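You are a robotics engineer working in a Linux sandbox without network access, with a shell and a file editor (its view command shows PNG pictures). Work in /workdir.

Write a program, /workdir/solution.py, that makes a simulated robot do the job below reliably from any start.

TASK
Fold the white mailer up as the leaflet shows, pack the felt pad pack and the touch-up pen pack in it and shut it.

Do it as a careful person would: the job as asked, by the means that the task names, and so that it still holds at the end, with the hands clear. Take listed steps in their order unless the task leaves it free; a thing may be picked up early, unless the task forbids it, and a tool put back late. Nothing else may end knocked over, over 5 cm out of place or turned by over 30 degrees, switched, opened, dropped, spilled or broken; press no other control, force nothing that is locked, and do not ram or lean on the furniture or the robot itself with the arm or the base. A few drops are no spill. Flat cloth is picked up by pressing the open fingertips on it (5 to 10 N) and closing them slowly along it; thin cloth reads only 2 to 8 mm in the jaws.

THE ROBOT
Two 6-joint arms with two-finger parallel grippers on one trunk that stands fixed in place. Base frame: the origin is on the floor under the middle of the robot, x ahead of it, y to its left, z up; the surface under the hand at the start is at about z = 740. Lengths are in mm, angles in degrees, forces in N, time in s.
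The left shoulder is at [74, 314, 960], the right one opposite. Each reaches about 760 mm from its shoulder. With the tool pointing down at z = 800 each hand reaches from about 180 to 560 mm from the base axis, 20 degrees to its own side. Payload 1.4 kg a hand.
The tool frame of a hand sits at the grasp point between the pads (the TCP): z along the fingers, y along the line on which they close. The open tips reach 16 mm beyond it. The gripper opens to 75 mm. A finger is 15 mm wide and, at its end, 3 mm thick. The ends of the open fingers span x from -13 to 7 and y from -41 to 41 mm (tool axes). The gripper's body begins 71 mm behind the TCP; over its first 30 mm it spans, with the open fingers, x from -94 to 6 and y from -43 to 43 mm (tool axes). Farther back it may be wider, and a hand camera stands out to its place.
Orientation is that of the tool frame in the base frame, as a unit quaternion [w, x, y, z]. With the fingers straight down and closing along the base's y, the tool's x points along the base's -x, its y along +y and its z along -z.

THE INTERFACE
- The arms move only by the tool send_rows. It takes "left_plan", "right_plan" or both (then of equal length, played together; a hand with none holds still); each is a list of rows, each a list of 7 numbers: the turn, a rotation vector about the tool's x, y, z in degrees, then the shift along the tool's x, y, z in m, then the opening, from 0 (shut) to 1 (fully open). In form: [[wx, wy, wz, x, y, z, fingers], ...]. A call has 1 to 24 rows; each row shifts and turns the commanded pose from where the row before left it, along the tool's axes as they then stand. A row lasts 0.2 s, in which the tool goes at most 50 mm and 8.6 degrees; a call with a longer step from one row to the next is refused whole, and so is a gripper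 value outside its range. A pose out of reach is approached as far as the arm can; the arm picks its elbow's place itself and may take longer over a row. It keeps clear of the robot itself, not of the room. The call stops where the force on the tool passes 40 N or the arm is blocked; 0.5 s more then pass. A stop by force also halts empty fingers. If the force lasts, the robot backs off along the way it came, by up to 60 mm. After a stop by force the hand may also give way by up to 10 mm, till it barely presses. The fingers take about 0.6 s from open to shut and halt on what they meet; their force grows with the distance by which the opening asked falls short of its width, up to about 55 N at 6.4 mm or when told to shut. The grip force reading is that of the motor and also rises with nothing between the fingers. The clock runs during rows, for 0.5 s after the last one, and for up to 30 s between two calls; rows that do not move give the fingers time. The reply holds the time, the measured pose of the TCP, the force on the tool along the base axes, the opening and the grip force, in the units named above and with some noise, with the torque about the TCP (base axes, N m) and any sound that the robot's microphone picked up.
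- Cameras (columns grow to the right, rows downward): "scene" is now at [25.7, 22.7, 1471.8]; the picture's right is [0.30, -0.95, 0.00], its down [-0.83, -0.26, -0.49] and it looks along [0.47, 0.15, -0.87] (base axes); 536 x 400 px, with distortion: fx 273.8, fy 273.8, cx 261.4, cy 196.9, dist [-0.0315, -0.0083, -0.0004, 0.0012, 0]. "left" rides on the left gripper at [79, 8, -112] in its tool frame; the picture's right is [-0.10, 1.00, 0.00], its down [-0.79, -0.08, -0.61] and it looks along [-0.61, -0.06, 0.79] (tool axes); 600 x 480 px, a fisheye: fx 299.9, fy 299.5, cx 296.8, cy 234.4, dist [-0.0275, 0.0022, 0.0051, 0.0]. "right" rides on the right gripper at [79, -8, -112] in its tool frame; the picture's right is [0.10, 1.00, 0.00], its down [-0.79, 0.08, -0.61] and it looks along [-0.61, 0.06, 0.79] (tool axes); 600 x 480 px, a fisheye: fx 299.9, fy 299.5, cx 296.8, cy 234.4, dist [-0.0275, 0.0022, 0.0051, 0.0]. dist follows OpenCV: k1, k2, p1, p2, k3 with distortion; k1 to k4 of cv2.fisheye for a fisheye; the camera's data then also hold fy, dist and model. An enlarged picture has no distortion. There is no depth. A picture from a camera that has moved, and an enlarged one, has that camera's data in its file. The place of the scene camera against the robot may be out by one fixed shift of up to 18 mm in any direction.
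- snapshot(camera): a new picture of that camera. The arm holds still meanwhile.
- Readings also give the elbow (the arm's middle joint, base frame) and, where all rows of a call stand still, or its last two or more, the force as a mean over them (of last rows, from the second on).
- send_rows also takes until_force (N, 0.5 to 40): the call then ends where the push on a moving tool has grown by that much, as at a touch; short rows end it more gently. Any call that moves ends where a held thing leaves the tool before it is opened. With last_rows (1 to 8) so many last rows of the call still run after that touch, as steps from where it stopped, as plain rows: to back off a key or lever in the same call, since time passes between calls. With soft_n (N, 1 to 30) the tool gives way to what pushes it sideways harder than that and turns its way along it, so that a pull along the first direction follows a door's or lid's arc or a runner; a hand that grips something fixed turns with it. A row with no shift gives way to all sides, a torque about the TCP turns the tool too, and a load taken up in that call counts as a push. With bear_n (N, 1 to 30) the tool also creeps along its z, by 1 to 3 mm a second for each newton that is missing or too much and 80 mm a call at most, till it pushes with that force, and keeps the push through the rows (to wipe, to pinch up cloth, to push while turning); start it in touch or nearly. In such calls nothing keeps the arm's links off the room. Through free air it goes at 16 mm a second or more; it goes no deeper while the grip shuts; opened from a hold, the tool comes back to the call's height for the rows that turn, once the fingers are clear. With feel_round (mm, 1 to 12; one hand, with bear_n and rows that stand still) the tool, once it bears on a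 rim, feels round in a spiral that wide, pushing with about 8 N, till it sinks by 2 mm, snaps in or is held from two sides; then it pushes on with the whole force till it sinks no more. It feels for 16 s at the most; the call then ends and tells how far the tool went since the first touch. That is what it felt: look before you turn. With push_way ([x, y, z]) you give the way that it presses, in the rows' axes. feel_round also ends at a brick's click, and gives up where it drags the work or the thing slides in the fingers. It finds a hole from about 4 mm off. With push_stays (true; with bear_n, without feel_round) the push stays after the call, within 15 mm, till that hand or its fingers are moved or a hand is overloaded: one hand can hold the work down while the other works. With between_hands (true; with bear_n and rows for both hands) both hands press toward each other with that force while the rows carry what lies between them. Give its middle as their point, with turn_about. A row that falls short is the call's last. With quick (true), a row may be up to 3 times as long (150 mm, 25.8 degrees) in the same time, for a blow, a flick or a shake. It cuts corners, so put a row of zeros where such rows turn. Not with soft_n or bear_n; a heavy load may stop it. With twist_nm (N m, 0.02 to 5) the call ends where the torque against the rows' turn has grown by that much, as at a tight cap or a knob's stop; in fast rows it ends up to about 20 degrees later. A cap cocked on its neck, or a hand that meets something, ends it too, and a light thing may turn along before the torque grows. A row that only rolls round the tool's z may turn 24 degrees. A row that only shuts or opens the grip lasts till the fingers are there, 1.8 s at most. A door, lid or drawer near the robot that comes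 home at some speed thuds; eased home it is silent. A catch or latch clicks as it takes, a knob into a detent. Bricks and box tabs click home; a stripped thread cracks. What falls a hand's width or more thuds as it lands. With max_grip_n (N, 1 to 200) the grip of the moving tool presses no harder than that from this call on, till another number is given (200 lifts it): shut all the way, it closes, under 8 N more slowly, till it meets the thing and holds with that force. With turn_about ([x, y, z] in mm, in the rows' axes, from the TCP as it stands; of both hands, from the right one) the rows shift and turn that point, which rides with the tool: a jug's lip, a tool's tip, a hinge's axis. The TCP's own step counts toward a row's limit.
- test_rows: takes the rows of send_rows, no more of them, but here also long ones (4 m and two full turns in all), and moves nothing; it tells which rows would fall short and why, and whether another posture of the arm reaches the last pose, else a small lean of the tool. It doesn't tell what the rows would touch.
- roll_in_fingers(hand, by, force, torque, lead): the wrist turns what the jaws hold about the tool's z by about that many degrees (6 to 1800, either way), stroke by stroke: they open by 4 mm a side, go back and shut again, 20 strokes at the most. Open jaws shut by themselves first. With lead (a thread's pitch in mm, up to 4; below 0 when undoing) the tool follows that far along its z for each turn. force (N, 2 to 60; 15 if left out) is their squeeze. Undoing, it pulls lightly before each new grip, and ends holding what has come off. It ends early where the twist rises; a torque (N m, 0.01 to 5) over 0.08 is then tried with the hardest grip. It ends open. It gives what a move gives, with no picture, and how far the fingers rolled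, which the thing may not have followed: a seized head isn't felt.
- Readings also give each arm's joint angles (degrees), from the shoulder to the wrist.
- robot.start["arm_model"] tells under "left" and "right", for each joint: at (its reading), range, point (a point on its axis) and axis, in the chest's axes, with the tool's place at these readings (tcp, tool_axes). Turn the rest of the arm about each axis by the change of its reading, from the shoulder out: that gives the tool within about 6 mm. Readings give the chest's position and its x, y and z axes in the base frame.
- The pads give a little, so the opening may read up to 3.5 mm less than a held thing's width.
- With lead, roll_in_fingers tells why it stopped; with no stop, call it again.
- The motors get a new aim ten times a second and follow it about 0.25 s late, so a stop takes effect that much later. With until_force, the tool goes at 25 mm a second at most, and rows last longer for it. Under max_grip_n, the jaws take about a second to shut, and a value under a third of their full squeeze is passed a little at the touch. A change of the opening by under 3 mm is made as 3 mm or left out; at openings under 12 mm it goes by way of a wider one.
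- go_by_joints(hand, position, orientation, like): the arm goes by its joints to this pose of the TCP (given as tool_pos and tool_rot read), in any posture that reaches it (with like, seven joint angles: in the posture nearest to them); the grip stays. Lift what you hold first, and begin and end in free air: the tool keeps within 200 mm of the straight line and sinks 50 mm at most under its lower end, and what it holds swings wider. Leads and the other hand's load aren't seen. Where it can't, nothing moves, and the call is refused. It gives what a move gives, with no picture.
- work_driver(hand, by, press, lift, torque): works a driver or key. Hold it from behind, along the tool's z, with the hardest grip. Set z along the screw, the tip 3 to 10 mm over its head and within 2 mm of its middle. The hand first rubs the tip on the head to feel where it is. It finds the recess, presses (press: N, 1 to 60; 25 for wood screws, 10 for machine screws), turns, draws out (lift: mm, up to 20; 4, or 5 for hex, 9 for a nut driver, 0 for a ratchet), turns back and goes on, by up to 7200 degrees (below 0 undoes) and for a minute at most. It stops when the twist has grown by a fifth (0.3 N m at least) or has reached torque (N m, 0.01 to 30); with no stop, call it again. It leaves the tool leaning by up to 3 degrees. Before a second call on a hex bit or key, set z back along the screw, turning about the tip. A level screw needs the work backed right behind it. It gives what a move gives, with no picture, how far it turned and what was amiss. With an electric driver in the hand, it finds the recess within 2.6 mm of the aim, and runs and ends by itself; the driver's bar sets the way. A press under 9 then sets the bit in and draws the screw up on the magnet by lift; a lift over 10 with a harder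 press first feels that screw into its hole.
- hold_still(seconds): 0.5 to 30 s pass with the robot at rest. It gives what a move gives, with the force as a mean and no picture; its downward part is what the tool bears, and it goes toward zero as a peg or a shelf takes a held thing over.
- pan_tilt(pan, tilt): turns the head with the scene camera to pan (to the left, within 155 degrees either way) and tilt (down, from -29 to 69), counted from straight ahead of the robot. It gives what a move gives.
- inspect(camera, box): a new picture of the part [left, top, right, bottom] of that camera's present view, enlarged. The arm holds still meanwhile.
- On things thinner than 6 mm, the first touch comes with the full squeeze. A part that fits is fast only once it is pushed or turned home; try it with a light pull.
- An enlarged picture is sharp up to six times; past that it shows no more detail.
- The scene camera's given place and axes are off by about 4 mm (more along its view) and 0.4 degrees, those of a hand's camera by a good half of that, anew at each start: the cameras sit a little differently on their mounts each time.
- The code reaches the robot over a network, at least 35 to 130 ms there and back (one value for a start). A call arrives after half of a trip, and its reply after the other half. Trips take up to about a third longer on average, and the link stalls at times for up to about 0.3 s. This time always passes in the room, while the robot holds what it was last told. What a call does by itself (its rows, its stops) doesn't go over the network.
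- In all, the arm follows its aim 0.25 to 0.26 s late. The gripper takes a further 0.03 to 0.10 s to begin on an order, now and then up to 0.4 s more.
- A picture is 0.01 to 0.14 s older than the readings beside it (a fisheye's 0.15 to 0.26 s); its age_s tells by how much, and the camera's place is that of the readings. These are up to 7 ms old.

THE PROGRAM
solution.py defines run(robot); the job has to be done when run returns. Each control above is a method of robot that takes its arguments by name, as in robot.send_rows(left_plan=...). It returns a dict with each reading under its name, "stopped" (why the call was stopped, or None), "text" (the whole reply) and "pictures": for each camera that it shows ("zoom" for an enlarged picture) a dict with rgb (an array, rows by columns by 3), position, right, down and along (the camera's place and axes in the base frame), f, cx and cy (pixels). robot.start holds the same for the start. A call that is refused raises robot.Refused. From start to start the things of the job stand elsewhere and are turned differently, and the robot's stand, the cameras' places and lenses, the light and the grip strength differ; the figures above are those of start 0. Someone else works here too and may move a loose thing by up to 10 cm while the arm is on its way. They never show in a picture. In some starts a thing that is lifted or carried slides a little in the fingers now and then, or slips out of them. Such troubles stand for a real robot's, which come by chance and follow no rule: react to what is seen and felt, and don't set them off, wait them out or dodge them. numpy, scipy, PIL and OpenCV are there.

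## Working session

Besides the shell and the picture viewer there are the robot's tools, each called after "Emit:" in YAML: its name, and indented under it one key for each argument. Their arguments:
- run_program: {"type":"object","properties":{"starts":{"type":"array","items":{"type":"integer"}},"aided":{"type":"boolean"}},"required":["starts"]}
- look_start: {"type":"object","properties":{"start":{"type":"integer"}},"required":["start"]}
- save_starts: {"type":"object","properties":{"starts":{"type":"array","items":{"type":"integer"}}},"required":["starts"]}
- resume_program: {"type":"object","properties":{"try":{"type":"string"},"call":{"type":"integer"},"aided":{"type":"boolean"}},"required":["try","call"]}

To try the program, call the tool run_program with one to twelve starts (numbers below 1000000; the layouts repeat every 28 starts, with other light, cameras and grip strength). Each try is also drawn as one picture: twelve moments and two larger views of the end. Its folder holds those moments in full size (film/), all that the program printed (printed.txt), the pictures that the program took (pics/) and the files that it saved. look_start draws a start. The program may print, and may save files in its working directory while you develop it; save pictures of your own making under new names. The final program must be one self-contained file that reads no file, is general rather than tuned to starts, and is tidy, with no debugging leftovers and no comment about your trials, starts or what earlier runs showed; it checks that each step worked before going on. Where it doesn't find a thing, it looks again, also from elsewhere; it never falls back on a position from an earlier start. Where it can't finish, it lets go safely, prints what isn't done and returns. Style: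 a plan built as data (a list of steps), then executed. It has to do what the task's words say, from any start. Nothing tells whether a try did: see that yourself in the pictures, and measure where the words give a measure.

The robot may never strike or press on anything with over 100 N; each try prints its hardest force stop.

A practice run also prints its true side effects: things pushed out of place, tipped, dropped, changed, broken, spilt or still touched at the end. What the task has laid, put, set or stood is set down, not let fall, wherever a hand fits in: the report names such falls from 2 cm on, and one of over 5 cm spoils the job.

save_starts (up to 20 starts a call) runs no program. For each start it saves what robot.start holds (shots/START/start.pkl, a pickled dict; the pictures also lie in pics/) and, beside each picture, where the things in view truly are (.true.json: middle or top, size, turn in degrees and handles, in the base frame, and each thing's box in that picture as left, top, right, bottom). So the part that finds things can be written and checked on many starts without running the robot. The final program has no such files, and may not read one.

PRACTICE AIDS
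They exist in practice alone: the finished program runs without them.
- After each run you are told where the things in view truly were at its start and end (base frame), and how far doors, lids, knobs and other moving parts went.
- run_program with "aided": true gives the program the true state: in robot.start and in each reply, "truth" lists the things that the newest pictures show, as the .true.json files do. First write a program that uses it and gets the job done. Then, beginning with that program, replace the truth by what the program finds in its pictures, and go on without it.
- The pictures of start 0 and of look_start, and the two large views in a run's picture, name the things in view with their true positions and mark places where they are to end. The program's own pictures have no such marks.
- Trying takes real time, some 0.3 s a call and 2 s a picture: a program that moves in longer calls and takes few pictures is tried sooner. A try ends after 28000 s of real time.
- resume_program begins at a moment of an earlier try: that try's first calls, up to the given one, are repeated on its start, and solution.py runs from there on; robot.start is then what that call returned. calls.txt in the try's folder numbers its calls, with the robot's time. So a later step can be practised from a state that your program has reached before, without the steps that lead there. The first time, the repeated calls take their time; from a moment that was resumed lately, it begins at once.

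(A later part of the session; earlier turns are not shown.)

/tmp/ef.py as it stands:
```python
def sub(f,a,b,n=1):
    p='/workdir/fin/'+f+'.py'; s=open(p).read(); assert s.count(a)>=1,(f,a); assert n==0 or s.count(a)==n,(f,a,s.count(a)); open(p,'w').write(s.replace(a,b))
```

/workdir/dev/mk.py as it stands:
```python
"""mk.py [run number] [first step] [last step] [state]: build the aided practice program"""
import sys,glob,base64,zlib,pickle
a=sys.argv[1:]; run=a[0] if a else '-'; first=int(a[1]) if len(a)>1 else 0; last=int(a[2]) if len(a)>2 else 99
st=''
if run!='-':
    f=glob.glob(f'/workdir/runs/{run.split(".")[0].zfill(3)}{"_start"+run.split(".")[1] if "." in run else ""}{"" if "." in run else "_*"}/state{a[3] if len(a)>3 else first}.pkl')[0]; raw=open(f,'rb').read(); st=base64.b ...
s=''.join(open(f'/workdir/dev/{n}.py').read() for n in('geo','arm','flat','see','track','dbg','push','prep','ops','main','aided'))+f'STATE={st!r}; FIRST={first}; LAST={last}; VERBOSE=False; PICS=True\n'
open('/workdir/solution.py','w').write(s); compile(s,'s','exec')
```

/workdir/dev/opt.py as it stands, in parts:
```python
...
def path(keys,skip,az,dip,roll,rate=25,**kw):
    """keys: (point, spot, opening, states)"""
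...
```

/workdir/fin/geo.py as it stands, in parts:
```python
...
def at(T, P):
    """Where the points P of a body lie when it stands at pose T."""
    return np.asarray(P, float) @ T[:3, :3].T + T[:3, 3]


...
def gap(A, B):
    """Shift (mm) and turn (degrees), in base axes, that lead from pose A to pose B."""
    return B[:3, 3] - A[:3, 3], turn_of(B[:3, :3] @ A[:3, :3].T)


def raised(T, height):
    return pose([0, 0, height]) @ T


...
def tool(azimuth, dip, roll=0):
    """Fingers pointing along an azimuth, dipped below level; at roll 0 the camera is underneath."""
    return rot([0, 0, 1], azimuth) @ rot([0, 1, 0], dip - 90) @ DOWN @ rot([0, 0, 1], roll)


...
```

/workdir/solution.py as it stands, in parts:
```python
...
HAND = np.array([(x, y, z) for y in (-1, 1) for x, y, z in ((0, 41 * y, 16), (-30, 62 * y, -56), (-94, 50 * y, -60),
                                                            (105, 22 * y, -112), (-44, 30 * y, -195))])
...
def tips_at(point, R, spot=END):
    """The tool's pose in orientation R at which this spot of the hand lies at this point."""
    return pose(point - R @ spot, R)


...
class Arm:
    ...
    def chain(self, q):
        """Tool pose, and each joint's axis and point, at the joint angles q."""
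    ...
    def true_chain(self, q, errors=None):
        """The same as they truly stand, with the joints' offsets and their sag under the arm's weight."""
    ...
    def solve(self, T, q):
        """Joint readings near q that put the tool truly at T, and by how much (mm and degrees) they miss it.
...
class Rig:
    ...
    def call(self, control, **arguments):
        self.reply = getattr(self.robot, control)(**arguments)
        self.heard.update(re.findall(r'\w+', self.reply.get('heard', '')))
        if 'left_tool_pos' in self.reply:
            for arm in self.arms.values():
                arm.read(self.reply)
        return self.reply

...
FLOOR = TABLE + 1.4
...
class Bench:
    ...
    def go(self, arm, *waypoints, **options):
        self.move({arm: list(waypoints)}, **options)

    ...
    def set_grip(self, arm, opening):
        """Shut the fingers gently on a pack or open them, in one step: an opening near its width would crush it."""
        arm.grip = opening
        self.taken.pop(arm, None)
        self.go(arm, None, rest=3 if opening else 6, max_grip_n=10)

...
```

```bash
cd /workdir; cat fin/psim.py; cat fin/main.py; cat fin/mk.py; cat fin/ex.py; cat fin/dbg.py
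```

```text
"""psim.py first last [x:code]: the pusher against a quasi-static model of the blank"""
import sys,pickle,time,numpy as np,cv2
opt=lambda k,d:([v[2:] for v in sys.argv[1:] if v[:2]==k+':']+[d])[0]
import mk; src=mk.final()
for r in [v[2:] for v in sys.argv if v[:2]=='r:']:
    a,b=r.split('=>'); assert a in src,a; src=src.replace(a,b)
exec(src)
np.set_printoptions(precision=0,suppress=True,linewidth=170)
LAY=[(430,108,20,310,643,-119),(536,90,-128,298,628,-191),(459,115,-117,244,589,-134),(493,-23,0,260,547,-257),(325,6,114,198,532,-170),(442,63,112,302,586,-191),(451,-29,6,302,640,-148),
(500,93,-148,310,658,-113),(369,-83,20,260,542,-209),(407,14,124,260,598,-134),(417,124,-113,198,544,-107),(437,23,26,242,595,-116),(402,39,-20,246,487,-182),(462,65,11,268,601,-77),(562,162,-143,358,655,-47)]
m=np.zeros((700,700),'u1')
for p in PANELS.values(): cv2.fillPoly(m,[((p[3]+300)[:,::-1]*16).round().astype('i4')],1,shift=4)
m=cv2.morphologyEx(m,cv2.MORPH_CLOSE,np.ones((5,5)))
SD=cv2.GaussianBlur(cv2.distanceTransform(1-m,2,5)-cv2.distanceTransform(m,2,5),(0,0),1); GX,GY=np.gradient(SD)
MU=float(opt('m',.25)); V=opt('v',0)
def simulate(B,paths,rng):
    P={a:np.array([at(T,END) for T in p])+[*rng.normal(0,1.5,2),0] for a,p in paths.items()}
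    for a in P: P[a][1:]-=unit(P[a][-1]-P[a][-2]+1e-9)*1.5
    off=[a for a in P if SD[tuple(np.clip(at(inv(B),P[a][0])[:2]+300,0,699).astype(int))]<2]
    for k in range(1,len(next(iter(P.values())))):
        for t in np.arange(6):
            C=[]
            for a in P:
                if a in off: continue
                p=at(inv(B),P[a][k-1]+(P[a][k]-P[a][k-1])*t/6); v=B[:3,:3].T@(P[a][k]-P[a][k-1])/6; i=tuple(np.clip(p[:2]+300,0,699).round().astype(int))
                n=-unit(np.array([GX[i],GY[i],1e-9])); d=SD[i]-4
                if d<-9: return B
                if d<3:
                    c=p+n*SD[i]-HUB*X; tt=np.cross(Z,n); J=[np.array([f[0],f[1],np.cross(c,f)[2]/GYRATION]) for f in(n,tt)]; C.append((J,v@n-d*(1 if d>0 else .5),v@tt,[0,0]))
            w=np.zeros(3)
            for _ in range(25 if C else 0):
                for J,vn,vt,l in C:
                    new=np.clip(l[0]+(vn-J[0]@w)/(J[0]@J[0]),0,30); w+=J[0]*(new-l[0]); l[0]=new
                    new=np.clip(l[1]+(vt-J[1]@w)/(J[1]@J[1]),-MU*l[0],MU*l[0]); w+=J[1]*(new-l[1]); l[1]=new
            B=B@pose(HUB*X)@on_table(*w[:2],np.degrees(w[2]/GYRATION),0)@pose(-HUB*X)
    return B
class Robot: start=pickle.load(open('/workdir/shots/6/start.pkl','rb'))
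a=[int(v) for v in sys.argv[1:] if ':' not in v]; out=[]; LEN=[]; BAD=[]
for case in range(a[0],a[1]):
    rng=np.random.default_rng(case); x,y,yaw,edge,lx,ly=LAY[int(opt('l',case%15))]
    job=Bench(Robot); job.edge,job.leaflet=edge,np.array([lx,ly],float); job.true=on_table(x,y,yaw)
    while case>=15:
        job.true=on_table(edge+rng.uniform(110,245),rng.uniform(-85,125),rng.uniform(-180,180))
        if opt('n',0): job.true=on_table(x+rng.uniform(-40,15),y+rng.uniform(-40,40),yaw+rng.uniform(-10,10))
        if off_leaflet(job.leaflet,at(job.true,EDGE_POINT))>25 and at(job.true,EDGE_POINT)[:,0].min()>edge-75: break
    job.choose_place(); job.place=eval(opt('p','job.place')); px,py=job.place[:2,3]; E=at(job.true,EDGE_POINT)[:,1]
    job.packs={'felt pad pack':on_table(max(px-20,edge+80),-max(405-py,min(-E.min()+110,510)),0,748),'pen pack':on_table(max(px-20,edge+80),max(py+405,min(E.max()+110,510)),0,748)}
    exec(opt('x','pass'))
    n=[0]; worst=[99]
    def find(): job.box=slid(job.true,[*rng.normal(0,.5,2),0])
    def shove(paths):
        n[0]+=1; job.true=simulate(job.true,paths,rng); worst[0]=min(worst[0],off_leaflet(job.leaflet,at(job.true,EDGE_POINT)))
        for arm,p in paths.items():
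            for T in (*p[::3],raised(p[-1],60)) if opt('f',0) else (): arm.goal_q=arm.solve(T,arm.goal_q)[0]
        if V: print('  ',*[at(inv(job.box)@p[1],END)[:2] for p in paths.values()],len(paths[job.left])-2,'->',job.true[:2,3],round(heading(job.true)))
    def travel(goals):
        if not opt('f',0): return
        for arm,T in goals.items():
            try: r=job.free_route(arm,T); LEN.append(len(r))
            except Trouble as e:
                LEN.append(0); BAD.append((arm.name,arm.goal_q,T,job.leaflet))
                if V: print('   ',e)
                r=[*arm.postures([T])] or [arm.goal_q]
            arm.goal_q=r[-1]
    for arm in(job.left,job.right): arm.goal_q=next(arm.postures([pose([250,arm.side*420,950],DOWN)]))
    job.find_blank,job.shove=find,shove; job.travel=travel; job.move=lambda *a,**k:0; job.sight=lambda a:True; t=time.time(); ok=''
    if V: print(job.true[:2,3],round(heading(job.true)),'place',job.place[:2,3],'edge',edge,'leaflet',job.leaflet)
    for job.tries in range(int(opt('t',1))):
        try: job.slide_blank(); break
        except Trouble as e: ok+='F'+str(e)[11:14]
    out.append(n[0]); print(f'{case}:{n[0]}{ok}'+(f'(leaf {worst[0]:.0f})' if worst[0]<10 else ''),end=' ',flush=True)
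print('| mean %.1f'%np.mean(out))
if opt('f',0): print('routes',np.bincount(LEN)); pickle.dump(BAD,open('/tmp/bad.pkl','wb'))


# ---------------------------------------------------------------- the plan
# done: the check of a step's result. loose: the angles at which the creases that it works on may stand after it.
Step = collections.namedtuple('Step', 'title action arguments done loose', defaults=[{}])
TRIES = 6


def fold(title, action, arguments, crease, least, span):
    return Step(title, action, arguments, lambda job: job.folds[crease] >= least, {crease: range(*span, 3)})


def park(name, hand):
    return Step(f'lay the {name} aside', Job.park, (name, hand), lambda job: job.parked(name))


def pack(name, hand):
    return Step(f'pack the {name}', Job.pack_in, (name, hand), lambda job: name in job.packed)


def spread(side):
    return Step(f'bend the {side} wing back', Job.spread_wing, (side,), lambda job: job.folds[side + ' wing'] < 6,
                {side + ' wing': range(-30, 40, 3)})


def side_wall(side):
    outer, top, inner = (f'{side} {name}' for name in ('outer', 'top', 'inner'))
    return [Step(f'lift the {side} flap', Job.lift_flap, (side,), lambda job: job.flap_height(side) > 14,
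                 {top: range(0, 50, 6), inner: range(0, 40, 8), outer: range(0, 20, 6)}),
            Step(f'roll the {side} flap over', Job.roll_flap, (side,), lambda job: side in job.locked,
                 {outer: range(0, 91, 9), top: range(0, 91, 16), inner: range(0, 101, 20)})]


PLAN = [
    Step('find the mailer', Job.survey, (), lambda job: job.place is not None),
    Step('calibrate the arms', Job.calibrate, (), lambda job: job.calibrations > 0),
    park('felt pad pack', 'right'),
    park('pen pack', 'left'),
    Step('slide the mailer between the hands', Job.slide_blank, (), Job.in_place),
    Step('calibrate the arms there', Job.calibrate, (), lambda job: job.calibrations > 1),
    park('felt pad pack', 'right'),
    park('pen pack', 'left'),
    Step('raise the front wall', Job.raise_front, ('right',), lambda job: job.folds['front'] >= 30,
         {'front': range(0, 120, 5), 'back': range(0, 50, 10), 'floor': range(0, 45, 10)}),
    fold('fold the front wall up', Job.push_front, ('right',), 'front', 78, (20, 120)),
    fold('raise the back wall', Job.push_back, ('left', 'side of floor', 98), 'back', 44, (10, 110)),
    fold('fold the back wall up', Job.push_back, ('left', 'flap', 158), 'back', 78, (10, 110)),
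    *map(spread, HANDS),
    *[fold(f'fold the {side} {wall} ear in', Job.fold_ear, (side, wall), f'{side} {wall} ear', 86, (-30, 120))
      for side in HANDS for wall in ('front', 'back')],
    fold('square the front wall', Job.square_wall, ('left', 'front'), 'front', 83, (55, 110)),
    fold('square the back wall', Job.square_wall, ('left', 'back'), 'back', 84, (55, 110)),
    *side_wall('right'),
    *side_wall('left'),
    pack('felt pad pack', 'right'),
    pack('pen pack', 'left'),
    fold('fold the tuck in', Job.fold_tuck, ('right',), 'tuck', 64, (-10, 120)),
    fold('fold the right wing in', Job.fold_wing, ('right',), 'right wing', 83, (-20, 120)),
    fold('fold the left wing in', Job.fold_wing, ('left',), 'left wing', 83, (-20, 120)),
    Step('shut the lid', Job.shut_lid, ('left',), Job.is_shut, {'lid': range(-4, 95, 4), 'tuck': range(45, 111, 8)}),
]


def carry_out(job, step):
    """Do a step, and again if need be, till its result is seen. Tells whether it was."""
    job.loose = step.loose
    for job.tries in range(TRIES):
        if step.done(job):
            return True
        job.log('== %s try %d' % (step.title, job.tries))
        try:
            step.action(job, *[job.rig.arms.get(word, word) for word in step.arguments])
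            if step.loose:
                job.look()
        except (Trouble, job.rig.robot.Refused) as trouble:
            print(f'{step.title}: {trouble}')
            job.log('trouble %s' % trouble)
            with contextlib.suppress(Trouble, job.rig.robot.Refused):
                job.recover()
    return step.done(job)


def run(robot):
    job = Job(robot)
    for k, step in enumerate(PLAN):
        if not carry_out(job, step):
            print('Not done:', '; '.join(later.title for later in PLAN[k:]))
            break
    else:
        print('The mailer is folded, packed and shut.')
    with contextlib.suppress(Trouble, robot.Refused):
        job.recover()
        job.clear_view()
"""mk.py final | mk.py [run number] [first step] [last step] [state]: build the final or the shadow program"""
import sys,glob,base64,zlib,pickle,re
def source(names): return ''.join(open(f'/workdir/fin/{n}.py').read() for n in names)
def final(): return re.sub(r'(?m)^ *(self|job)(\.rig)?\.log\(.*\n','',source(('geo','arm','see','track','push','prep','ops','main')))
if __name__=='__main__':
    a=sys.argv[1:]
    if a[0]=='final': s=final()
    else:
        run=a[0]; first=int(a[1]) if len(a)>1 else 0; last=int(a[2]) if len(a)>2 else 99; st=''
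        if run!='-':
            f=glob.glob(f'/workdir/runs/{run.split(".")[0].zfill(3)}{"_start"+run.split(".")[1] if "." in run else ""}{"" if "." in run else "_*"}/state{a[3] if len(a)>3 else first}.pkl')[0]; raw=open(f,'rb').read(); st=base64.b64encode(zlib.compress(raw)).decode(); print(f.split('/')[-2],'call',pickle.loads(raw)['calls'])
        s=source(('geo','arm','see','track','dbg','push','prep','ops','main','aided'))+f'STATE={st!r}; FIRST={first}; LAST={last}; VERBOSE=False; PICS=True\n'
    compile(s,'s','exec'); open('/workdir/solution.py','w').write(s)
"""ex.py run.start step last 'code': shadow build that takes the calibration from another try and re-reads the arms"""
import sys,subprocess
subprocess.run([sys.executable,'/workdir/fin/mk.py',*sys.argv[1:4]])
s=open('/workdir/solution.py').read()
s=s.replace("    JOB=job\n","    JOB=job\n    for a in job.rig.arms.values(): a.read(robot.start); a.let_be()\n    "+sys.argv[4]+"\n")
open('/workdir/solution.py','w').write(s)


import pickle, time, base64, zlib
np.set_printoptions(precision=1, suppress=True, linewidth=170)
NAMES={'front wall':'front','back wall':'back','lid':'lid','tuck flap':'tuck',**{s+a:s+b for s in('left ','right ') for a,b in(('front ear','front ear'),('back ear','back ear'),('lid wing','wing'),('outer wall','outer'),('wall top','top'),('inner wall','inner'))}}
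def truth(r):
    return {NAMES.get(k,k):t for t in r.get('truth',[]) for k in[t['name'].replace('white mailer ','')]}
def true_box(r,old=None):
    th=truth(r)
    if 'white mailer' not in th: return old
    m=th['white mailer']; nm={'front':(-51.5,0),'back':(51.5,0),'left outer':(0,93),'right outer':(0,-93)}
    A=[(v,th[k]['pivot'][:2]) for k,v in nm.items() if k in th]+[((0,0),m['centre'][:2])]
    x=least_squares(lambda x:np.r_[np.ravel([at(pose([x[0],x[1],0],rot([0,0,1],x[2])),[*a,0])[:2]-b for a,b in A]),x[2]-m['yaw']-90],[*m['centre'][:2],m['yaw']+90]).x
    return pose([*x[:2],741.4],rot([0,0,1],x[2]))
def fine(r):
    th=truth(r); m=th.get('white mailer',{})
    return ' '.join(f"{''.join(w[0] for w in k.split()) if ' ' in k else k}={t['now']:.0f}" for k,t in sorted(th.items()) if 'now' in t and abs(t['now'])>1.5)+(f" @{m['centre'][0]:.0f},{m['centre'][1]:.0f},{m['centre'][2]:.0f} y{m['yaw']+90:.0f} t{m['tilt']}" if m else '')
```

```bash
cd /workdir; cat > /tmp/e1.py <<'EOF'
import sys; sys.path.insert(0,'/tmp')
from ef import sub
sub('arm','''            self.call('go_by_joints', hand=arm.name, position=arm.command[:3, 3].tolist(), orientation=[w, x, y, z],
                      like=np.insert(arm.q, 2, 0).tolist())
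            arm.astray = False''','''            with contextlib.suppress(self.robot.Refused):
                self.call('go_by_joints', hand=arm.name, position=arm.command[:3, 3].tolist(), orientation=[w, x, y, z],
                          like=np.insert(arm.q, 2, 0).tolist())
                arm.astray = False''')
sub('push','''def two_finger_moves():''','''def nearest(arm):
    """How near a flat-lying hand can truly come to the trunk: the robot keeps clear of it by its readings."""
    T = tips_at([300, 130 * arm.side, FLOOR + 50], tool(-75 * arm.side, 33, -90 * arm.side))
    q, _ = arm.solve(T, np.array([10., 40, 100, 0, 80, 0]))
    return 168 + max(0, at(arm.true_chain(q)[0], HAND)[:, 0].min() - at(arm.chain(q)[0], HAND)[:, 0].min())


def two_finger_moves():''')
sub('push','(hand[..., 0].min(-1) > 168)','(hand[..., 0].min(-1) > nearest(arm))')
sub('prep','''            if gap(grasp, arm.now)[0][2] < 5:
                self.set_grip(arm, 0)
''','''            self.log('lag %s' % gap(grasp, arm.now)[0])
            if gap(grasp, arm.now)[0][2] > 3:
                self.go(arm, raised(grasp, -3.5), rest=2)
            self.log('lag %s' % gap(grasp, arm.now)[0])
            if gap(grasp, arm.now)[0][2] < 5 + self.tries:
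                self.set_grip(arm, 0)
''')
EOF
python /tmp/e1.py; grep -n "PACKS =" -A2 fin/geo.py; grep -n "def pack_in" -A60 fin/ops.py; python fin/mk.py - 0 3; sed -i 's/PICS=True/PICS=False/' solution.py
```

```text
446:    def pack_in(self, name, arm):
447-        """Set a pack on the floor of the tray, clear of where the wings and the tuck will come down."""
448-        (x, y, z, offset, lean), width = BERTHS[name], PACKS[name][1]
449-
450-        def over(x, y, z, lean=lean, opening=0):
451-            return self.way(arm, [x, y, z], rot(Y, -lean) @ tool(-90, 70), (0, -opening / 2, TIP))[0]
452-
453-        def ways(pack):
454-            for grasp in grasps(pack, 70, offset):
455-                end = beside[:3, 3] * (X + Y) + grasp[:3, 3] * Z
456-                for extra in (0, -360 * arm.side):
457-                    yield carried(grasp, end, gap(grasp, beside)[1][2] + extra, 9)
458-        beside = over(-15, 215, 22, 0)
459-        self.leave_holds()
460-        self.clear_view()
461-        if self.tries:
462-            self.see_packs()
463-        if name in self.packed:
464-            return
465-        way = self.take(arm, name, ways)
466-        self.carry(arm, name, *[raised(T, 18) for T in way])
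467-        self.carry(arm, name, over(-15, 215, 86, 4), over(-12, y + 10, 86, 6), over(x / 2 - 8, y, 58, lean / 2 + 3),
468-                   over(x - 3, y, 38))
469-        self.log('in')
470-        self.carry(arm, name, over(x - 2, y, z + 9), over(x, y, z), speed=4)
471-        self.log('set', True)
472-        self.set_grip(arm, width + 7)
473-        if name == 'felt pad pack':
474-            # The pack has tipped flat: the front fingertip slides it to the back wall, to make room for the other.
475-            self.go(arm, *[(over(x, y - offset, 12, 19, opening), opening)
476-                           for x, opening in ((-9, 50), (10, 35), (2, 35))], speed=5)
477-            self.log('shove', True)
478-        self.go(arm, over(x - lean / 4, y, 42), speed=8, max_grip_n=200)
479-        self.go(arm, over(-12, y, 70, 8), over(-15, y + 40, 100, 6), over(-30, 215, 120, 0), speed=10)
480-        self.look()
481-        self.see_packs()
482-
483-    # ---- the lid
484-    def fold_tuck(self, arm):
485-        """Push the tuck over while the other hand holds the lid. It has to spring back to less than square, for
486-        only its push against the front wall keeps the lid shut."""
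487-        def tuck(a, radius=None, force=0., y=15):
488-            F = self.frame('tuck', {'tuck': a})
489-            point = at(F, [208.4 + (radius or np.interp(a, [90, 150], [45, 39])), y, -6])
490-            R = tool(*along(a, [-20, 40, 90, 160], [-78, -80, -80, -68], [34, 38, 48, 50]))
491-            return self.way(arm, point, R, END, F[:3, 2] * force, 0)
492-        self.hold_lid(self.other(arm))
493-        start = self.folds['tuck'] - 8
494-        self.go(arm, self.way(arm, [20, 150, 195], tool(-76, 34), grip=0), tuck(start - 18, y=95), tuck(start - 18))
495-        self.go(arm, tuck(start, force=1), speed=7)
496-        self.sweep(arm, tuck, start, 147 + 4 * self.tries, 4, 10)
497-        self.log('tuck', True)
498-        if self.tries:
499-            self.rig.dwell(10 * self.tries)
500-        self.go(arm, *map(tuck, range(140, 59, -20)), tuck(50, 60), speed=10)
501-
502-    def fold_wing(self, arm):
503-        """Lay a wing against the inside of the lid, from where it springs back to square."""
504-        def wing(a, radius=36, force=0.):
505-            F = self.frame('left wing', {'left wing': a})
506-            R = tool(*along(a, [0, 170], [-76, -55], [28, 18], [0, 60]))
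```

Emit:
run_program:
  starts: [72]
  aided: true

```text
start 72: the program ran to its end; ended at 60 s after 45 calls; force stops 0; side effects: none; picture: runs/135_start72/film.png
truly, at the start (base frame, mm): white mailer middle [320.0, 5.0, 741.0], turned -100.0 degrees; felt pad pack middle [406.0, -222.0, 748.0], turned 125.0 degrees; white mailer inside top [324.0, 5.0, 743.0], turned -100.0 degrees; touch-up pen pack middle [314.0, 294.0, 748.0], turned 91.0 degrees; white mailer right outer wall middle [298.0, -115.0, 741.0], turned to -0.0 degrees (shut 90.0, open 0.0); white mailer right wall top middle [293.0, -147.0, 741.0], turned to -0.0 degrees (shut 90.0, open 0.0); white mailer right back ear middle [378.0, -119.0, 741.0], turned to 0.0 degrees (shut 90.0, open 0.0); white mailer right inner wall middle [287.0, -178.0, 741.0], turned to -0.0 degrees (shut 90.0, open 0.0); white mailer right front ear middle [222.0, -91.0, 741.0], turned to -0.0 degrees (shut 90.0, open 0.0); white mailer back wall middle [399.0, -9.0, 741.0], turned to -0.0 degrees (shut 90.0, open 0.0); white mailer left outer wall middle [342.0, 126.0, 741.0], turned to -0.0 degrees (shut 90.0, open 0.0); white mailer left front ear middle [262.0, 130.0, 741.0], turned to -0.0 degrees (shut 90.0, open 0.0); white mailer left wall top middle [347.0, 158.0, 741.0], turned to -0.0 degrees (shut 90.0, open 0.0); white mailer front wall middle [241.0, 20.0, 741.0], turned to 0.0 degrees (shut 90.0, open 0.0); white mailer right lid wing middle [459.0, -124.0, 741.0], turned to 0.0 degrees (shut 90.0, open 0.0); white mailer left inner wall middle [353.0, 189.0, 741.0], turned to -0.0 degrees (shut 90.0, open 0.0)
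truly, at the end (base frame, mm): white mailer middle [320.0, 5.0, 741.0], turned -100.0 degrees; felt pad pack middle [405.0, -382.0, 748.0], turned 179.0 degrees; white mailer inside top [324.0, 5.0, 743.0], turned -100.0 degrees; touch-up pen pack middle [314.0, 294.0, 748.0], turned 91.0 degrees; white mailer right inner wall middle [287.0, -178.0, 741.0], turned to -0.0 degrees (shut 90.0, open 0.0); white mailer left inner wall middle [353.0, 189.0, 741.0], turned to -0.0 degrees (shut 90.0, open 0.0); white mailer right wall top middle [293.0, -147.0, 741.0], turned to -0.0 degrees (shut 90.0, open 0.0); white mailer left wall top middle [347.0, 158.0, 741.0], turned to -0.0 degrees (shut 90.0, open 0.0); white mailer left front ear middle [262.0, 130.0, 741.0], turned to -0.0 degrees (shut 90.0, open 0.0); white mailer right outer wall middle [298.0, -115.0, 741.0], turned to -0.0 degrees (shut 90.0, open 0.0); white mailer left outer wall middle [342.0, 126.0, 741.0], turned to -0.0 degrees (shut 90.0, open 0.0); white mailer right front ear middle [222.0, -91.0, 741.0], turned to -0.0 degrees (shut 90.0, open 0.0); white mailer right back ear middle [378.0, -119.0, 741.0], turned to 0.0 degrees (shut 90.0, open 0.0); mailer leaflet middle [632.0, -372.0, 873.0], turned -92.0 degrees; white mailer right lid wing middle [459.0, -124.0, 741.0], turned to 0.0 degrees (shut 90.0, open 0.0); white mailer left back ear middle [418.0, 102.0, 741.0], turned to 0.0 degrees (shut 90.0, open 0.0)
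truly, parts that move: white mailer right outer wall turns from 90 (shut) to 0 (open) degrees: -0 at the start, -0 to -0 on the way, -0 at the end; white mailer right wall top turns from 90 (shut) to 0 (open) degrees: -0 at the start, -0 to -0 on the way, -0 at the end; white mailer right back ear turns from 90 (shut) to 0 (open) degrees: 0 at the start, 0 to 0 on the way, 0 at the end; white mailer right inner wall turns from 90 (shut) to 0 (open) degrees: -0 at the start, -0 to -0 on the way, -0 at the end; white mailer right front ear turns from 90 (shut) to 0 (open) degrees: -0 at the start, -0 to -0 on the way, -0 at the end; white mailer back wall turns from 90 (shut) to 0 (open) degrees: -0 at the start, -0 to -0 on the way, -0 at the end; white mailer left outer wall turns from 90 (shut) to 0 (open) degrees: -0 at the start, -0 to -0 on the way, -0 at the end; white mailer left front ear turns from 90 (shut) to 0 (open) degrees: -0 at the start, -0 to -0 on the way, -0 at the end
end call 45 looks off: 0
```

```bash
cd /workdir; cat runs/135_start72/log.txt | cut -c1-220 | tail -30; cat fin/aided.py | head -70; grep -n "PACKS" fin/*.py | head -3; cat runs/133_start72/printed.txt
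```

```text
== find the mailer try 0 (0) call 0
  blank [327.4   2.2] -10.1
  edge 216.0 leaflet [ 556.  -164.4] place [434.  20.]
== calibrate the arms try 0 (1) call 6
  sight left True [ 21.9 -13.6  12. ] [-1.3 -3.   2. ]
  sight right True [19.6  4.4  9.8] [ 3.1 -1.  -2.2]
  sight left True [-2.5 -0.7  0.5] [ 0.3  0.2 -0.1]
  sight right True [-0.9 -0.2  1.3] [ 0.2  0.4 -0.1]
  sight left True [ 0.2 -0.3 -0.6] [ 0. -0.  0.]
  sight right True [ 0.5 -0.7  0.3] [0.3 0.1 0.2]
  sight left True [ 1.6  0.6 -1.8] [-0.1 -0.  -0.1]
  sight right True [ 2.  -1.  -2.6] [ 0.1 -0.1  0.1]
  sight left True [-0.1 -0.2 -0.1] [ 0.1 -0.  -0.1]
  sight right True [-0.7  0.4 -0.8] [-0.3  0.   0.2]
  blank [327.4   2.2] -10.1
== lay the felt pad pack aside try 0 (2) call 30
  felt pad pack [ 416.  -223.7] 126
  felt pad pack [ 416.  -223.7] 126
  35 seen [-1.4 -0.7  0. ]: @320,5,741 y-10 t0 | r[ 124 -208   77]w75
  37 still [1.4 0. ]:  | r[ 125 -208   33]w75
  38 lag [-0.4  0.6  0.2]:  | r[ 125 -207    7]w71
  38 lag [-0.4  0.6  0.2]:  | r[ 125 -207    7]w71
  39 gripped:  | r[ 125 -207    7]w44
  41 down:  | r[ 153 -366    7]w44
  felt pad pack [ 415.8 -384.3] -2


# ================================================================ practice only: the truth is logged, never used
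DATA,LOG,SEEN=[],[],{}
def _record(job,tag):
    r=job.rig.reply; th=truth(r); job.true_folds.update({k:t['now'] for k,t in th.items() if 'now' in t}); job.true=true_box(r,job.true)
    DATA.append(dict(call=job.rig.calls,step=job.step,tag=tag,folds=dict(job.true_folds),seen=[k for k in th if k in PANELS],box=job.gauge@job.true,prior=(job.box,dict(job.folds)),levelling=job.eyes.levelling,wood=job.eyes.whole.wood,
        arms={n:(a.true_chain(a.q),a.width) for n,a in job.rig.arms.items()},packs={k:(t['centre'],t['yaw'],t.get('tilt')) for k,t in th.items() if k[-4:]=='pack'},gauge=job.gauge,slack=job.slack(),loose=job.asked))
    pickle.dump(DATA,open('data.pkl','wb'))
_zoom=Eyes.zoom
def _zoomed(self,*a,**k):
    v=_zoom(self,*a,**k)
    if AIDED and JOB.step>7: _record(JOB,JOB.tag)
    return v
Eyes.zoom=_zoomed
def _log(self,tag,pic=False):
    if tag[:2]=='==':
        LOG.append(f'{tag} ({self.step}) call {self.rig.calls}')
        if self.tries: print('again',self.step)
        return
    if isinstance(pic,Arm):
        a=pic; pic=False; N=inv(self.box)@a.now; w=a.width/2
        tag+=f" tip {at(N,[6,w*a.side,TIP]).round(1)} F{np.round(self.rig.reply.get(a.name+'_force',0))}"
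        if VERBOSE: self.rig.snapshot(a)
    if (pic and PICS or tag[:7]=='trouble') and self.step>7:
        self.tag=tag; self.eyes.zoom(np.concatenate([at(T,o[1,:,:3]) for T,o in zip(panel_poses(self.box,{**self.folds,**self.true_folds}).values(),FACES)]))
    o=' '.join(f"{a.name[0]}{at(inv(self.box)@a.now,END).round().astype(int)}w{a.width:.0f}" for a in self.rig.moved if at(a.now,END)[2]<920 and self.box is not None)
    LOG.append(f"  {self.rig.calls} {tag}: {news(self)} | {o}"); open('log.txt','w').write('\n'.join(LOG))
def news(self):
    now=fine(self.rig.reply).split(); seen=SEEN.copy(); SEEN.update({re.match('[a-z]+=|.',w).group():w for w in now})
    return ' '.join(w for w in now if w not in seen.values())
_play=Rig.play
def _played(self,plans,**k):
    self.moved=list(plans); return _play(self,plans,**k)
Rig.play=_played
Rig.log=lambda s,q:setattr(s,'q',q)
def short(k): return ''.join(w[0] for w in k.split()) if ' ' in k else k
def brief(f): return ' '.join(f"{short(k)}={v:.0f}" for k,v in f.items() if abs(v)>1.5)
_look=Job.look
def _looked(self,**loose):
    self.tag,self.asked='look',loose or self.loose; free=[*self.slack(),*self.asked]; _look(self,**loose); o=''
    if AIDED:
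        d,w=gap(self.gauge@self.true,self.box); bad=[k for k in free if k in DATA[-1]['seen'] and abs(self.folds[k]-self.true_folds[k])>{'front':3,'back':4,'lid':8,'outer':5,'top':99,'inner':99,'tuck':25}.get(k.split()[-1],9)]
        if bad or np.abs(d).max()>3.5 or abs(w[2])>1.2: o=f" OFF {np.r_[d[:2],w[2]]} "+' '.join(f'{short(k)}={self.true_folds[k]:.0f}' for k in bad)
    LOG.append(f'  {self.rig.calls} look {self.box[:2,3]} {heading(self.box):.1f} q{self.rig.q:.2f} {brief({k:self.folds[k] for k in free})}{o}')
Job.log,Job.look,Job.tag,Job.asked=_log,_looked,'',{}
_find=Bench.find_blank
def _found(self,level=False):
    _find(self,level)
    if AIDED: self.true=true_box(self.rig.reply); self.gauge=self.box@inv(self.true)
    LOG.append(f'  blank {self.box[:2,3]} {heading(self.box):.1f}')
Bench.find_blank=_found
_pack=Bench.find_pack
def _packed(self,n,a):
    T=_pack(self,n,a); LOG.append(f'  {n} {T[:2,3]} {heading(T):.0f}'); return T
Bench.find_pack=_packed
_sight=Bench.sight
def _sighted(self,a,**k):
    self.rig.settle(); N=a.now; ok=_sight(self,a,**k); LOG.append(f'  sight {a.name} {ok} {gap(N,a.now)[0]} {gap(N,a.now)[1]}'); return ok
Bench.sight=_sighted
_call=Rig.call
def _counted(self,c,**k):
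    self.calls+=1; r=_call(self,c,**k)
    extra={k for k in set(r)-KNOWN if not any(w in k for w in('stops so far','stopped in','joints allow','mean force','times; it','taken'))}
    if extra or r.get('stopped'): LOG.append(f"    {self.calls} {({k:str(r[k])[:80] for k in extra})} {r.get('stopped')}")
    return r
KNOWN={h+k for h in HANDS for k in('_tool_pos','_tool_rot','_force','_moment','_gripper_width','_grasp_force','_joint angles','_elbow')}|{'time','text','stopped','pictures','truth','chest position','chest axes','head pan, tilt'}
Rig.call=_counted; Rig.calls=0; Rig.moved=[]
def dump(job):
    e=job.eyes
fin/ops.py:57:        self.packed = {name for name in PACKS if shows_in_tray(view, self.box, name)}
fin/ops.py:448:        (x, y, z, offset, lean), width = BERTHS[name], PACKS[name][1]
fin/prep.py:206:        pack, width, confirmed = self.find_pack(name, arm), PACKS[name][1], False
pack the pen pack: the pen pack was moved, or the fingers missed it
pack the pen pack: the pen pack was moved, or the fingers missed it
pack the pen pack: the pen pack was moved, or the fingers missed it
pack the pen pack: the pen pack was moved, or the fingers missed it
pack the pen pack: the pen pack was moved, or the fingers missed it
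pack the pen pack: the pen pack was moved, or the fingers missed it
Not done: pack the pen pack; fold the tuck in; fold the right wing in; fold the left wing in; shut the lid
```

```bash
cd /workdir; python fin/mk.py - 0; sed -i 's/PICS=True/PICS=False/' solution.py
```

```text
(no output)
```

Emit:
run_program:
  starts: [72,68]
  aided: true

```text
start 72: the program ran to its end; ended at 1084 s after 477 calls; force stops 0; side effects: none; picture: runs/136_start72/film.png
truly, at the start (base frame, mm): white mailer middle [320.0, 5.0, 741.0], turned -100.0 degrees; felt pad pack middle [406.0, -222.0, 748.0], turned 125.0 degrees; white mailer inside top [324.0, 5.0, 743.0], turned -100.0 degrees; touch-up pen pack middle [314.0, 294.0, 748.0], turned 91.0 degrees; white mailer right outer wall middle [298.0, -115.0, 741.0], turned to -0.0 degrees (shut 90.0, open 0.0); white mailer right wall top middle [293.0, -147.0, 741.0], turned to -0.0 degrees (shut 90.0, open 0.0); white mailer right back ear middle [378.0, -119.0, 741.0], turned to 0.0 degrees (shut 90.0, open 0.0); white mailer right inner wall middle [287.0, -178.0, 741.0], turned to -0.0 degrees (shut 90.0, open 0.0); white mailer right front ear middle [222.0, -91.0, 741.0], turned to -0.0 degrees (shut 90.0, open 0.0); white mailer back wall middle [399.0, -9.0, 741.0], turned to -0.0 degrees (shut 90.0, open 0.0); white mailer left outer wall middle [342.0, 126.0, 741.0], turned to -0.0 degrees (shut 90.0, open 0.0); white mailer left front ear middle [262.0, 130.0, 741.0], turned to -0.0 degrees (shut 90.0, open 0.0); white mailer left wall top middle [347.0, 158.0, 741.0], turned to -0.0 degrees (shut 90.0, open 0.0); white mailer front wall middle [241.0, 20.0, 741.0], turned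 to 0.0 degrees (shut 90.0, open 0.0); white mailer right lid wing middle [459.0, -124.0, 741.0], turned to 0.0 degrees (shut 90.0, open 0.0); white mailer left inner wall middle [353.0, 189.0, 741.0], turned to -0.0 degrees (shut 90.0, open 0.0)
truly, at the end (base frame, mm): white mailer middle [442.0, 17.0, 741.0], turned -90.0 degrees; felt pad pack middle [404.0, -381.0, 748.0], turned 179.0 degrees; white mailer inside top [446.0, 17.0, 743.0], turned -90.0 degrees; touch-up pen pack middle [410.0, 429.0, 748.0], turned 180.0 degrees; white mailer left inner wall middle [442.0, 204.0, 742.0], turned to -0.0 degrees (shut 90.0, open 0.0); white mailer left wall top middle [442.0, 172.0, 742.0], turned to -0.0 degrees (shut 90.0, open 0.0); white mailer left lid wing middle [494.0, 120.0, 850.0], turned to 0.2 degrees (shut 90.0, open 0.0); white mailer right wall top middle [442.0, -73.0, 799.0], turned to 92.8 degrees (shut 90.0, open 0.0); white mailer right lid wing middle [494.0, -86.0, 850.0], turned to 0.2 degrees (shut 90.0, open 0.0); white mailer left front ear middle [412.0, 107.0, 770.0], turned to 89.6 degrees (shut 90.0, open 0.0); white mailer right front ear middle [412.0, -73.0, 770.0], turned to 89.4 degrees (shut 90.0, open 0.0); white mailer left outer wall middle [442.0, 140.0, 742.0], turned to 0.4 degrees (shut 90.0, open 0.0); white mailer right outer wall middle [442.0, -76.0, 771.0], turned to 89.5 degrees (shut 90.0, open 0.0); white mailer right inner wall middle [442.0, -69.0, 771.0], turned to 86.5 degrees (shut 90.0, open 0.0); white mailer left back ear middle [471.0, 107.0, 770.0], turned to 89.9 degrees (shut 90.0, open 0.0); white mailer right back ear middle [471.0, -73.0, 770.0], turned to 89.4 degrees (shut 90.0, open 0.0)
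truly, parts that move: white mailer right outer wall turns from 90 (shut) to 0 (open) degrees: -0 at the start, -1.1 to 90.6 on the way, 89.5 at the end; white mailer right wall top turns from 90 (shut) to 0 (open) degrees: -0 at the start, -0.4 to 94.1 on the way, 92.8 at the end; white mailer right back ear turns from 90 (shut) to 0 (open) degrees: 0 at the start, -26 to 172 on the way, 89.4 at the end; white mailer right inner wall turns from 90 (shut) to 0 (open) degrees: -0 at the start, -0 to 110.2 on the way, 86.5 at the end; white mailer right front ear turns from 90 (shut) to 0 (open) degrees: -0 at the start, -27.9 to 172 on the way, 89.4 at the end; white mailer back wall turns from 90 (shut) to 0 (open) degrees: -0 at the start, -0 to 147 on the way, 88.9 at the end; white mailer left outer wall turns from 90 (shut) to 0 (open) degrees: -0 at the start, -0 to 1.1 on the way, 0.4 at the end; white mailer left front ear turns from 90 (shut) to 0 (open) degrees: -0 at the start, -27.9 to 168.1 on the way, 89.6 at the end
roll the right flap over: row 1 (row 1: the arm would meet the other arm; short by 3.0 mm and 1.0 degrees)
again 21
roll the right flap over: row 1 (row 1: the arm would meet the other arm; short by 3.0 mm and 1.0 degrees)
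again 21
roll the right flap over: row 1 (row 1: the arm would meet the other arm; short by 4.0 mm and 1.0 degrees)
again 21
roll the right flap over: row 1 (row 1: the arm would meet the other arm; short by 3.0 mm and 1.0 degrees)
again 21
roll the right flap over: row 1 (row 1: the arm would meet the other arm; short by 4.0 mm and 2.0 degrees)
again 21
roll the right flap over: row 1 (row 1: the arm would meet the other arm; short by 4.0 mm and 1.0 degrees)
NOT DONE 21 roll the right flap over
end call 477 looks off: 1 back=89 front=89 rfe=89 ro=90 lbe=90 rbe=89 rt=93 lfe=90 ri=86

start 68: the program ran to its end; ended at 1150 s after 515 calls; force stops 0; side effects: none; picture: runs/136_start68/film.png
truly, at the start (base frame, mm): white mailer middle [414.0, 41.0, 741.0], turned -110.0 degrees; felt pad pack middle [382.0, -352.0, 748.0], turned -107.0 degrees; white mailer inside top [417.0, 39.0, 743.0], turned -110.0 degrees; touch-up pen pack middle [535.0, 360.0, 748.0], turned 144.0 degrees; white mailer right front ear middle [301.0, -38.0, 741.0], turned to -0.0 degrees (shut 90.0, open 0.0); white mailer right inner wall middle [350.0, -134.0, 741.0], turned to -0.0 degrees (shut 90.0, open 0.0); white mailer right wall top middle [361.0, -105.0, 741.0], turned to -0.0 degrees (shut 90.0, open 0.0); white mailer right outer wall middle [372.0, -74.0, 741.0], turned to -0.0 degrees (shut 90.0, open 0.0); white mailer front wall middle [338.0, 68.0, 741.0], turned to 0.0 degrees (shut 90.0, open 0.0); white mailer right back ear middle [449.0, -92.0, 741.0], turned to 0.0 degrees (shut 90.0, open 0.0); white mailer back wall middle [489.0, 13.0, 741.0], turned to -0.0 degrees (shut 90.0, open 0.0); white mailer right lid wing middle [528.0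, -111.0, 741.0], turned to 0.0 degrees (shut 90.0, open 0.0); white mailer left front ear middle [378.0, 174.0, 741.0], turned to -0.0 degrees (shut 90.0, open 0.0); white mailer lid middle [563.0, -14.0, 741.0], turned to -0.0 degrees (shut 90.0, open 0.0); white mailer left outer wall middle [456.0, 156.0, 741.0], turned to -0.0 degrees (shut 90.0, open 0.0); white mailer left inner wall middle [478.0, 216.0, 741.0], turned to -0.0 degrees (shut 90.0, open 0.0)
truly, at the end (base frame, mm): white mailer middle [399.0, 11.0, 741.0], turned -88.0 degrees; touch-up pen pack middle [385.0, 11.0, 751.0], turned 90.0 degrees; white mailer left wall top middle [396.0, 101.0, 800.0], turned to 82.6 degrees (shut 90.0, open 0.0); white mailer right wall top middle [402.0, -79.0, 800.0], turned to 80.9 degrees (shut 90.0, open 0.0); white mailer left front ear middle [367.0, 100.0, 769.0], turned to 89.4 degrees (shut 90.0, open 0.0); white mailer left outer wall middle [396.0, 105.0, 771.0], turned to 89.6 degrees (shut 90.0, open 0.0); white mailer right front ear middle [372.0, -80.0, 769.0], turned to 89.4 degrees (shut 90.0, open 0.0); white mailer left inner wall middle [396.0, 97.0, 772.0], turned to 96.7 degrees (shut 90.0, open 0.0); white mailer right outer wall middle [402.0, -82.0, 771.0], turned to 89.6 degrees (shut 90.0, open 0.0); white mailer left lid wing middle [397.0, 93.0, 776.0], turned to 89.0 degrees (shut 90.0, open 0.0); white mailer right inner wall middle [402.0, -75.0, 772.0], turned to 98.3 degrees (shut 90.0, open 0.0); white mailer right lid wing middle [403.0, -71.0, 776.0], turned to 89.0 degrees (shut 90.0, open 0.0); white mailer right back ear middle [430.0, -78.0, 769.0], turned to 89.5 degrees (shut 90.0, open 0.0); white mailer lid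 middle [399.0, 11.0, 797.0], turned to 91.5 degrees (shut 90.0, open 0.0); white mailer front wall middle [347.0, 9.0, 770.0], turned to 89.3 degrees (shut 90.0, open 0.0); white mailer tuck flap middle [350.0, 10.0, 769.0], turned to 88.1 degrees (shut 90.0, open 0.0)
truly, parts that move: white mailer right front ear turns from 90 (shut) to 0 (open) degrees: -0 at the start, -24.5 to 172 on the way, 89.4 at the end; white mailer right inner wall turns from 90 (shut) to 0 (open) degrees: -0 at the start, -0.2 to 110.5 on the way, 98.3 at the end; white mailer right wall top turns from 90 (shut) to 0 (open) degrees: -0 at the start, -0.3 to 97.9 on the way, 80.9 at the end; white mailer right outer wall turns from 90 (shut) to 0 (open) degrees: -0 at the start, -0.1 to 90.6 on the way, 89.6 at the end; white mailer front wall turns from 90 (shut) to 0 (open) degrees: 0 at the start, 0 to 145.1 on the way, 89.3 at the end; white mailer right back ear turns from 90 (shut) to 0 (open) degrees: 0 at the start, -23.9 to 172 on the way, 89.5 at the end; white mailer back wall turns from 90 (shut) to 0 (open) degrees: -0 at the start, -0 to 146.4 on the way, 91.2 at the end; white mailer right lid wing turns from 90 (shut) to 0 (open) degrees: 0 at the start, 0 to 150 on the way, 89 at the end
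again 20
end call 515 looks off: 1 back=91 front=90 lid=65 rfe=89 lbe=90 ro=90 rbe=90 lw=89 rw=89 tuck=105 rt=81 lo=90 lfe=89 lt=83 li=97 ri=98
```

```bash
cd /workdir; grep -n "" runs/136_start72/log.txt | sed -n '/== lift the right flap/,$p' | cut -c1-230 | head -70; grep -n "lag" runs/136_start*/log.txt | cut -c1-120
```

```text
143:== lift the right flap try 0 (20) call 312
144:  314 held: back=88 @433,18,741 | l[-10  27  -2]w0
145:  315 look [438.8  14.6] -0.8 q0.93 front=89 back=88
146:  320 touch tip [ -29.7 -209.7   -3.9] F[-3. -7. 23.]: @433,17,741 | r[ -25 -175   10]w75
147:  325 edge tip [ -27.3 -208.3    7.5] F[ 1. -7. -2.]: ri=2 ro=2 rt=2 | r[ -22 -174   22]w75
148:  327 lifted tip [ -28.1 -171.2   52.2] F[-3. -6. 14.]: ri=52 rt=20 @433,18,741 | r[ -23 -136   65]w75
149:  330 look [439.1  14.4] -0.9 q0.93 front=89 back=88 rt=28 ri=9
150:== roll the right flap over try 0 (21) call 330
151:  332 under: ri=26 rt=18 | r[  -9 -163    2]w0
152:  333 26: ri=24 ro=21 | r[  -5 -151   23]w0
153:  334 up: back=87 ro=83 rt=17 @436,23,741 y1 | r[ -4 -95  48]w0
154:  335 open: ri=28 ro=91 rt=23 | r[ -4 -80  65]w48
155:  336 over: ri=51 rt=52 | r[ -6 -78  51]w50
156:  337 down: rbe=89 rfe=89 ri=74 ro=88 rt=82 | r[ -3 -76  22]w27
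157:  338 pinch: rbe=90 rfe=90 ri=110 ro=90 rt=70 @436,22,741 | r[ -3 -84  22]w9
158:  339 pull:  | r[ -2 -84  23]w9
159:  340 push:  | r[ -6 -85  19]w9
160:  341 push:  | r[ -9 -87  17]w9
161:  342 push: ri=101 rt=79 | r[ -8 -84  18]w10
162:    343 {'right hand out of reach, approached as far as the arm can': 'row 1 (row 1: the arm would meet the other arm; short by 3.0 mm and 1.0 degrees)', 'heard': 'click'} None
163:  344 trouble row 1 (row 1: the arm would meet the other arm; short by 3.0 mm and 1.0 degrees): ri=94 rt=86 | r[ -8 -84  16]w13
164:  352 look [442.2  18.6] 0.4 q0.92 front=89 back=88 ro=88 rt=19 ri=102
165:== roll the right flap over try 1 (21) call 352
166:  354 held: back=88 rbe=89 rfe=89 ri=95 @437,21,741 | l[-9 28 -4]w0
167:  355 look [442.5  18. ] 0.4 q0.92 front=90 back=87 lid=2 ro=89 rt=15 ri=103
168:  357 under: rt=84 | r[  -8 -161    5]w0
169:  358 26:  | r[  -4 -146   32]w0
170:  359 up:  | r[ -6 -95  50]w0
171:  360 open:  | r[ -5 -79  67]w48
172:  361 over:  | r[ -7 -82  52]w51
173:  362 down:  | r[ -4 -82  24]w27
174:  363 pinch: rbe=90 rfe=90 ri=96 | r[ -2 -88  26]w9
175:  364 pull: @437,21,742 | r[ -1 -88  27]w9
176:  365 push: rbe=89 rfe=89 @437,21,741 | r[ -5 -89  23]w9
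177:  366 push: rbe=90 rfe=90 | r[ -9 -90  20]w9
178:  367 push: back=89 front=89 ri=87 rt=93 | r[ -6 -87  22]w11
179:    368 {'right hand out of reach, approached as far as the arm can': 'row 1 (row 1: the arm would meet the other arm; short by 3.0 mm and 1.0 degrees)'} None
180:  369 trouble row 1 (row 1: the arm would meet the other arm; short by 3.0 mm and 1.0 degrees): ri=86 rt=94 | r[ -7 -88  21]w13
181:  377 look [443.   18.4] 0.4 q0.92 front=89 back=88 lid=2 ro=88 rt=32 ri=103
182:== roll the right flap over try 2 (21) call 377
183:  379 held: front=88 rbe=89 rfe=89 ri=87 @438,21,741 | l[-11  27  -5]w0
184:  380 look [442.6  18.1] 0.3 q0.91 front=90 back=87 lid=2 ro=88 rt=31 ri=103
185:  382 under: rt=93 | r[  -7 -162    6]w0
186:  383 26:  | r[  -5 -147   31]w0
187:  384 up:  | r[ -5 -95  50]w0
188:  385 open: rbe=90 rfe=90 | r[ -4 -79  68]w48
189:  386 over:  | r[ -8 -83  52]w51
190:  387 down:  | r[ -4 -81  23]w27
191:  388 pinch: ri=88 | r[ -3 -87  25]w9
192:  389 pull: rbe=89 rfe=89 y0 | r[ -2 -89  26]w9
193:  390 push:  | r[ -5 -90  22]w9
194:  391 push: rbe=90 rfe=90 | r[ -9 -91  19]w9
195:  392 push: front=89 ri=86 rt=94 | r[ -7 -87  21]w11
196:    393 {'right hand out of reach, approached as far as the arm can': 'row 1 (row 1: the arm would meet the other arm; short by 4.0 mm and 1.0 degrees)'} None
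197:  394 trouble row 1 (row 1: the arm would meet the other arm; short by 4.0 mm and 1.0 degrees):  | r[ -7 -88  20]w13
198:  402 look [443.8  17.6] 0.2 q0.92 front=89 back=88 lid=2 ro=88 rt=33 ri=102
199:== roll the right flap over try 3 (21) call 402
200:  404 held: front=88 rbe=89 rfe=89 ri=88 @439,20,741 | l[-10  26  -4]w0
201:  405 look [444.1  17.3] 0.2 q0.92 front=89 back=88 lid=2 ro=88 rt=33 ri=103
202:  407 under: rt=92 | r[  -7 -161    5]w0
203:  408 26:  | r[  -5 -147   32]w0
204:  409 up:  | r[ -4 -95  51]w0
205:  410 open: rbe=90 rfe=90 | r[ -5 -80  69]w48
206:  411 over:  | r[ -8 -83  52]w51
207:  412 down:  | r[ -4 -82  23]w27
208:  413 pinch:  | r[ -3 -87  24]w9
209:  414 pull: rbe=89 rfe=89 @439,20,742 | r[ -1 -89  26]w9
210:  415 push: @439,20,741 | r[ -5 -89  21]w9
211:  416 push:  | r[ -9 -90  19]w9
212:  417 push: front=89 rbe=90 rfe=90 ri=86 rt=94 | r[ -7 -87  21]w11
runs/136_start68/log.txt:21:  39 lag [ 0.9 -0.3 -0.1]:  | r[ 109 -377    6]w71
runs/136_start68/log.txt:22:  39 lag [ 0.9 -0.3 -0.1]:  | r[ 109 -377    6]w71
runs/136_start68/log.txt:31:  54 lag [-0.2  1.   1.1]:  | l[  7 340   8]w54
runs/136_start68/log.txt:32:  54 lag [-0.2  1.   1.1]:  | l[  7 340   8]w54
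runs/136_start68/log.txt:191:  407 lag [ 0.2 -2.8  0.3]:  | r[ -43 -399    7]w71
runs/136_start68/log.txt:192:  407 lag [ 0.2 -2.8  0.3]:  | r[ -43 -399    7]w71
runs/136_start68/log.txt:203:  426 lag [-0.8  1.   0.4]:  | l[-54 412   7]w55
runs/136_start68/log.txt:204:  426 lag [-0.8  1.   0.4]:  | l[-54 412   7]w55
runs/136_start68/log.txt:228:  491 lid 19 lag -0.8: back=91 lid=14 rbe=90 tuck=122 | l[ 11  17 135]w40
runs/136_start68/log.txt:230:  495 lid 41 lag 3.0: lid=31 tuck=125 | l[ -7  16 114]w37
runs/136_start68/log.txt:232:  497 lid 61 lag 3.0: lid=52 rfe=90 rw=88 tuck=126 @407,10,741 | l[-15  15  88]w39
runs/136_start68/log.txt:235:  500 lid 73 lag 3.3: lfe=90 lid=64 tuck=129 @404,9,741 y1 | l[-23  13  79]w33
runs/136_start72/log.txt:21:  38 lag [0.2 0.6 0.4]:  | r[ 126 -208    7]w71
runs/136_start72/log.txt:22:  38 lag [0.2 0.6 0.4]:  | r[ 126 -208    7]w71
runs/136_start72/log.txt:32:  58 lag [0.6 0.5 0.6]:  | l[-55 284   7]w54
runs/136_start72/log.txt:33:  58 lag [0.6 0.5 0.6]:  | l[-55 284   7]w54
```

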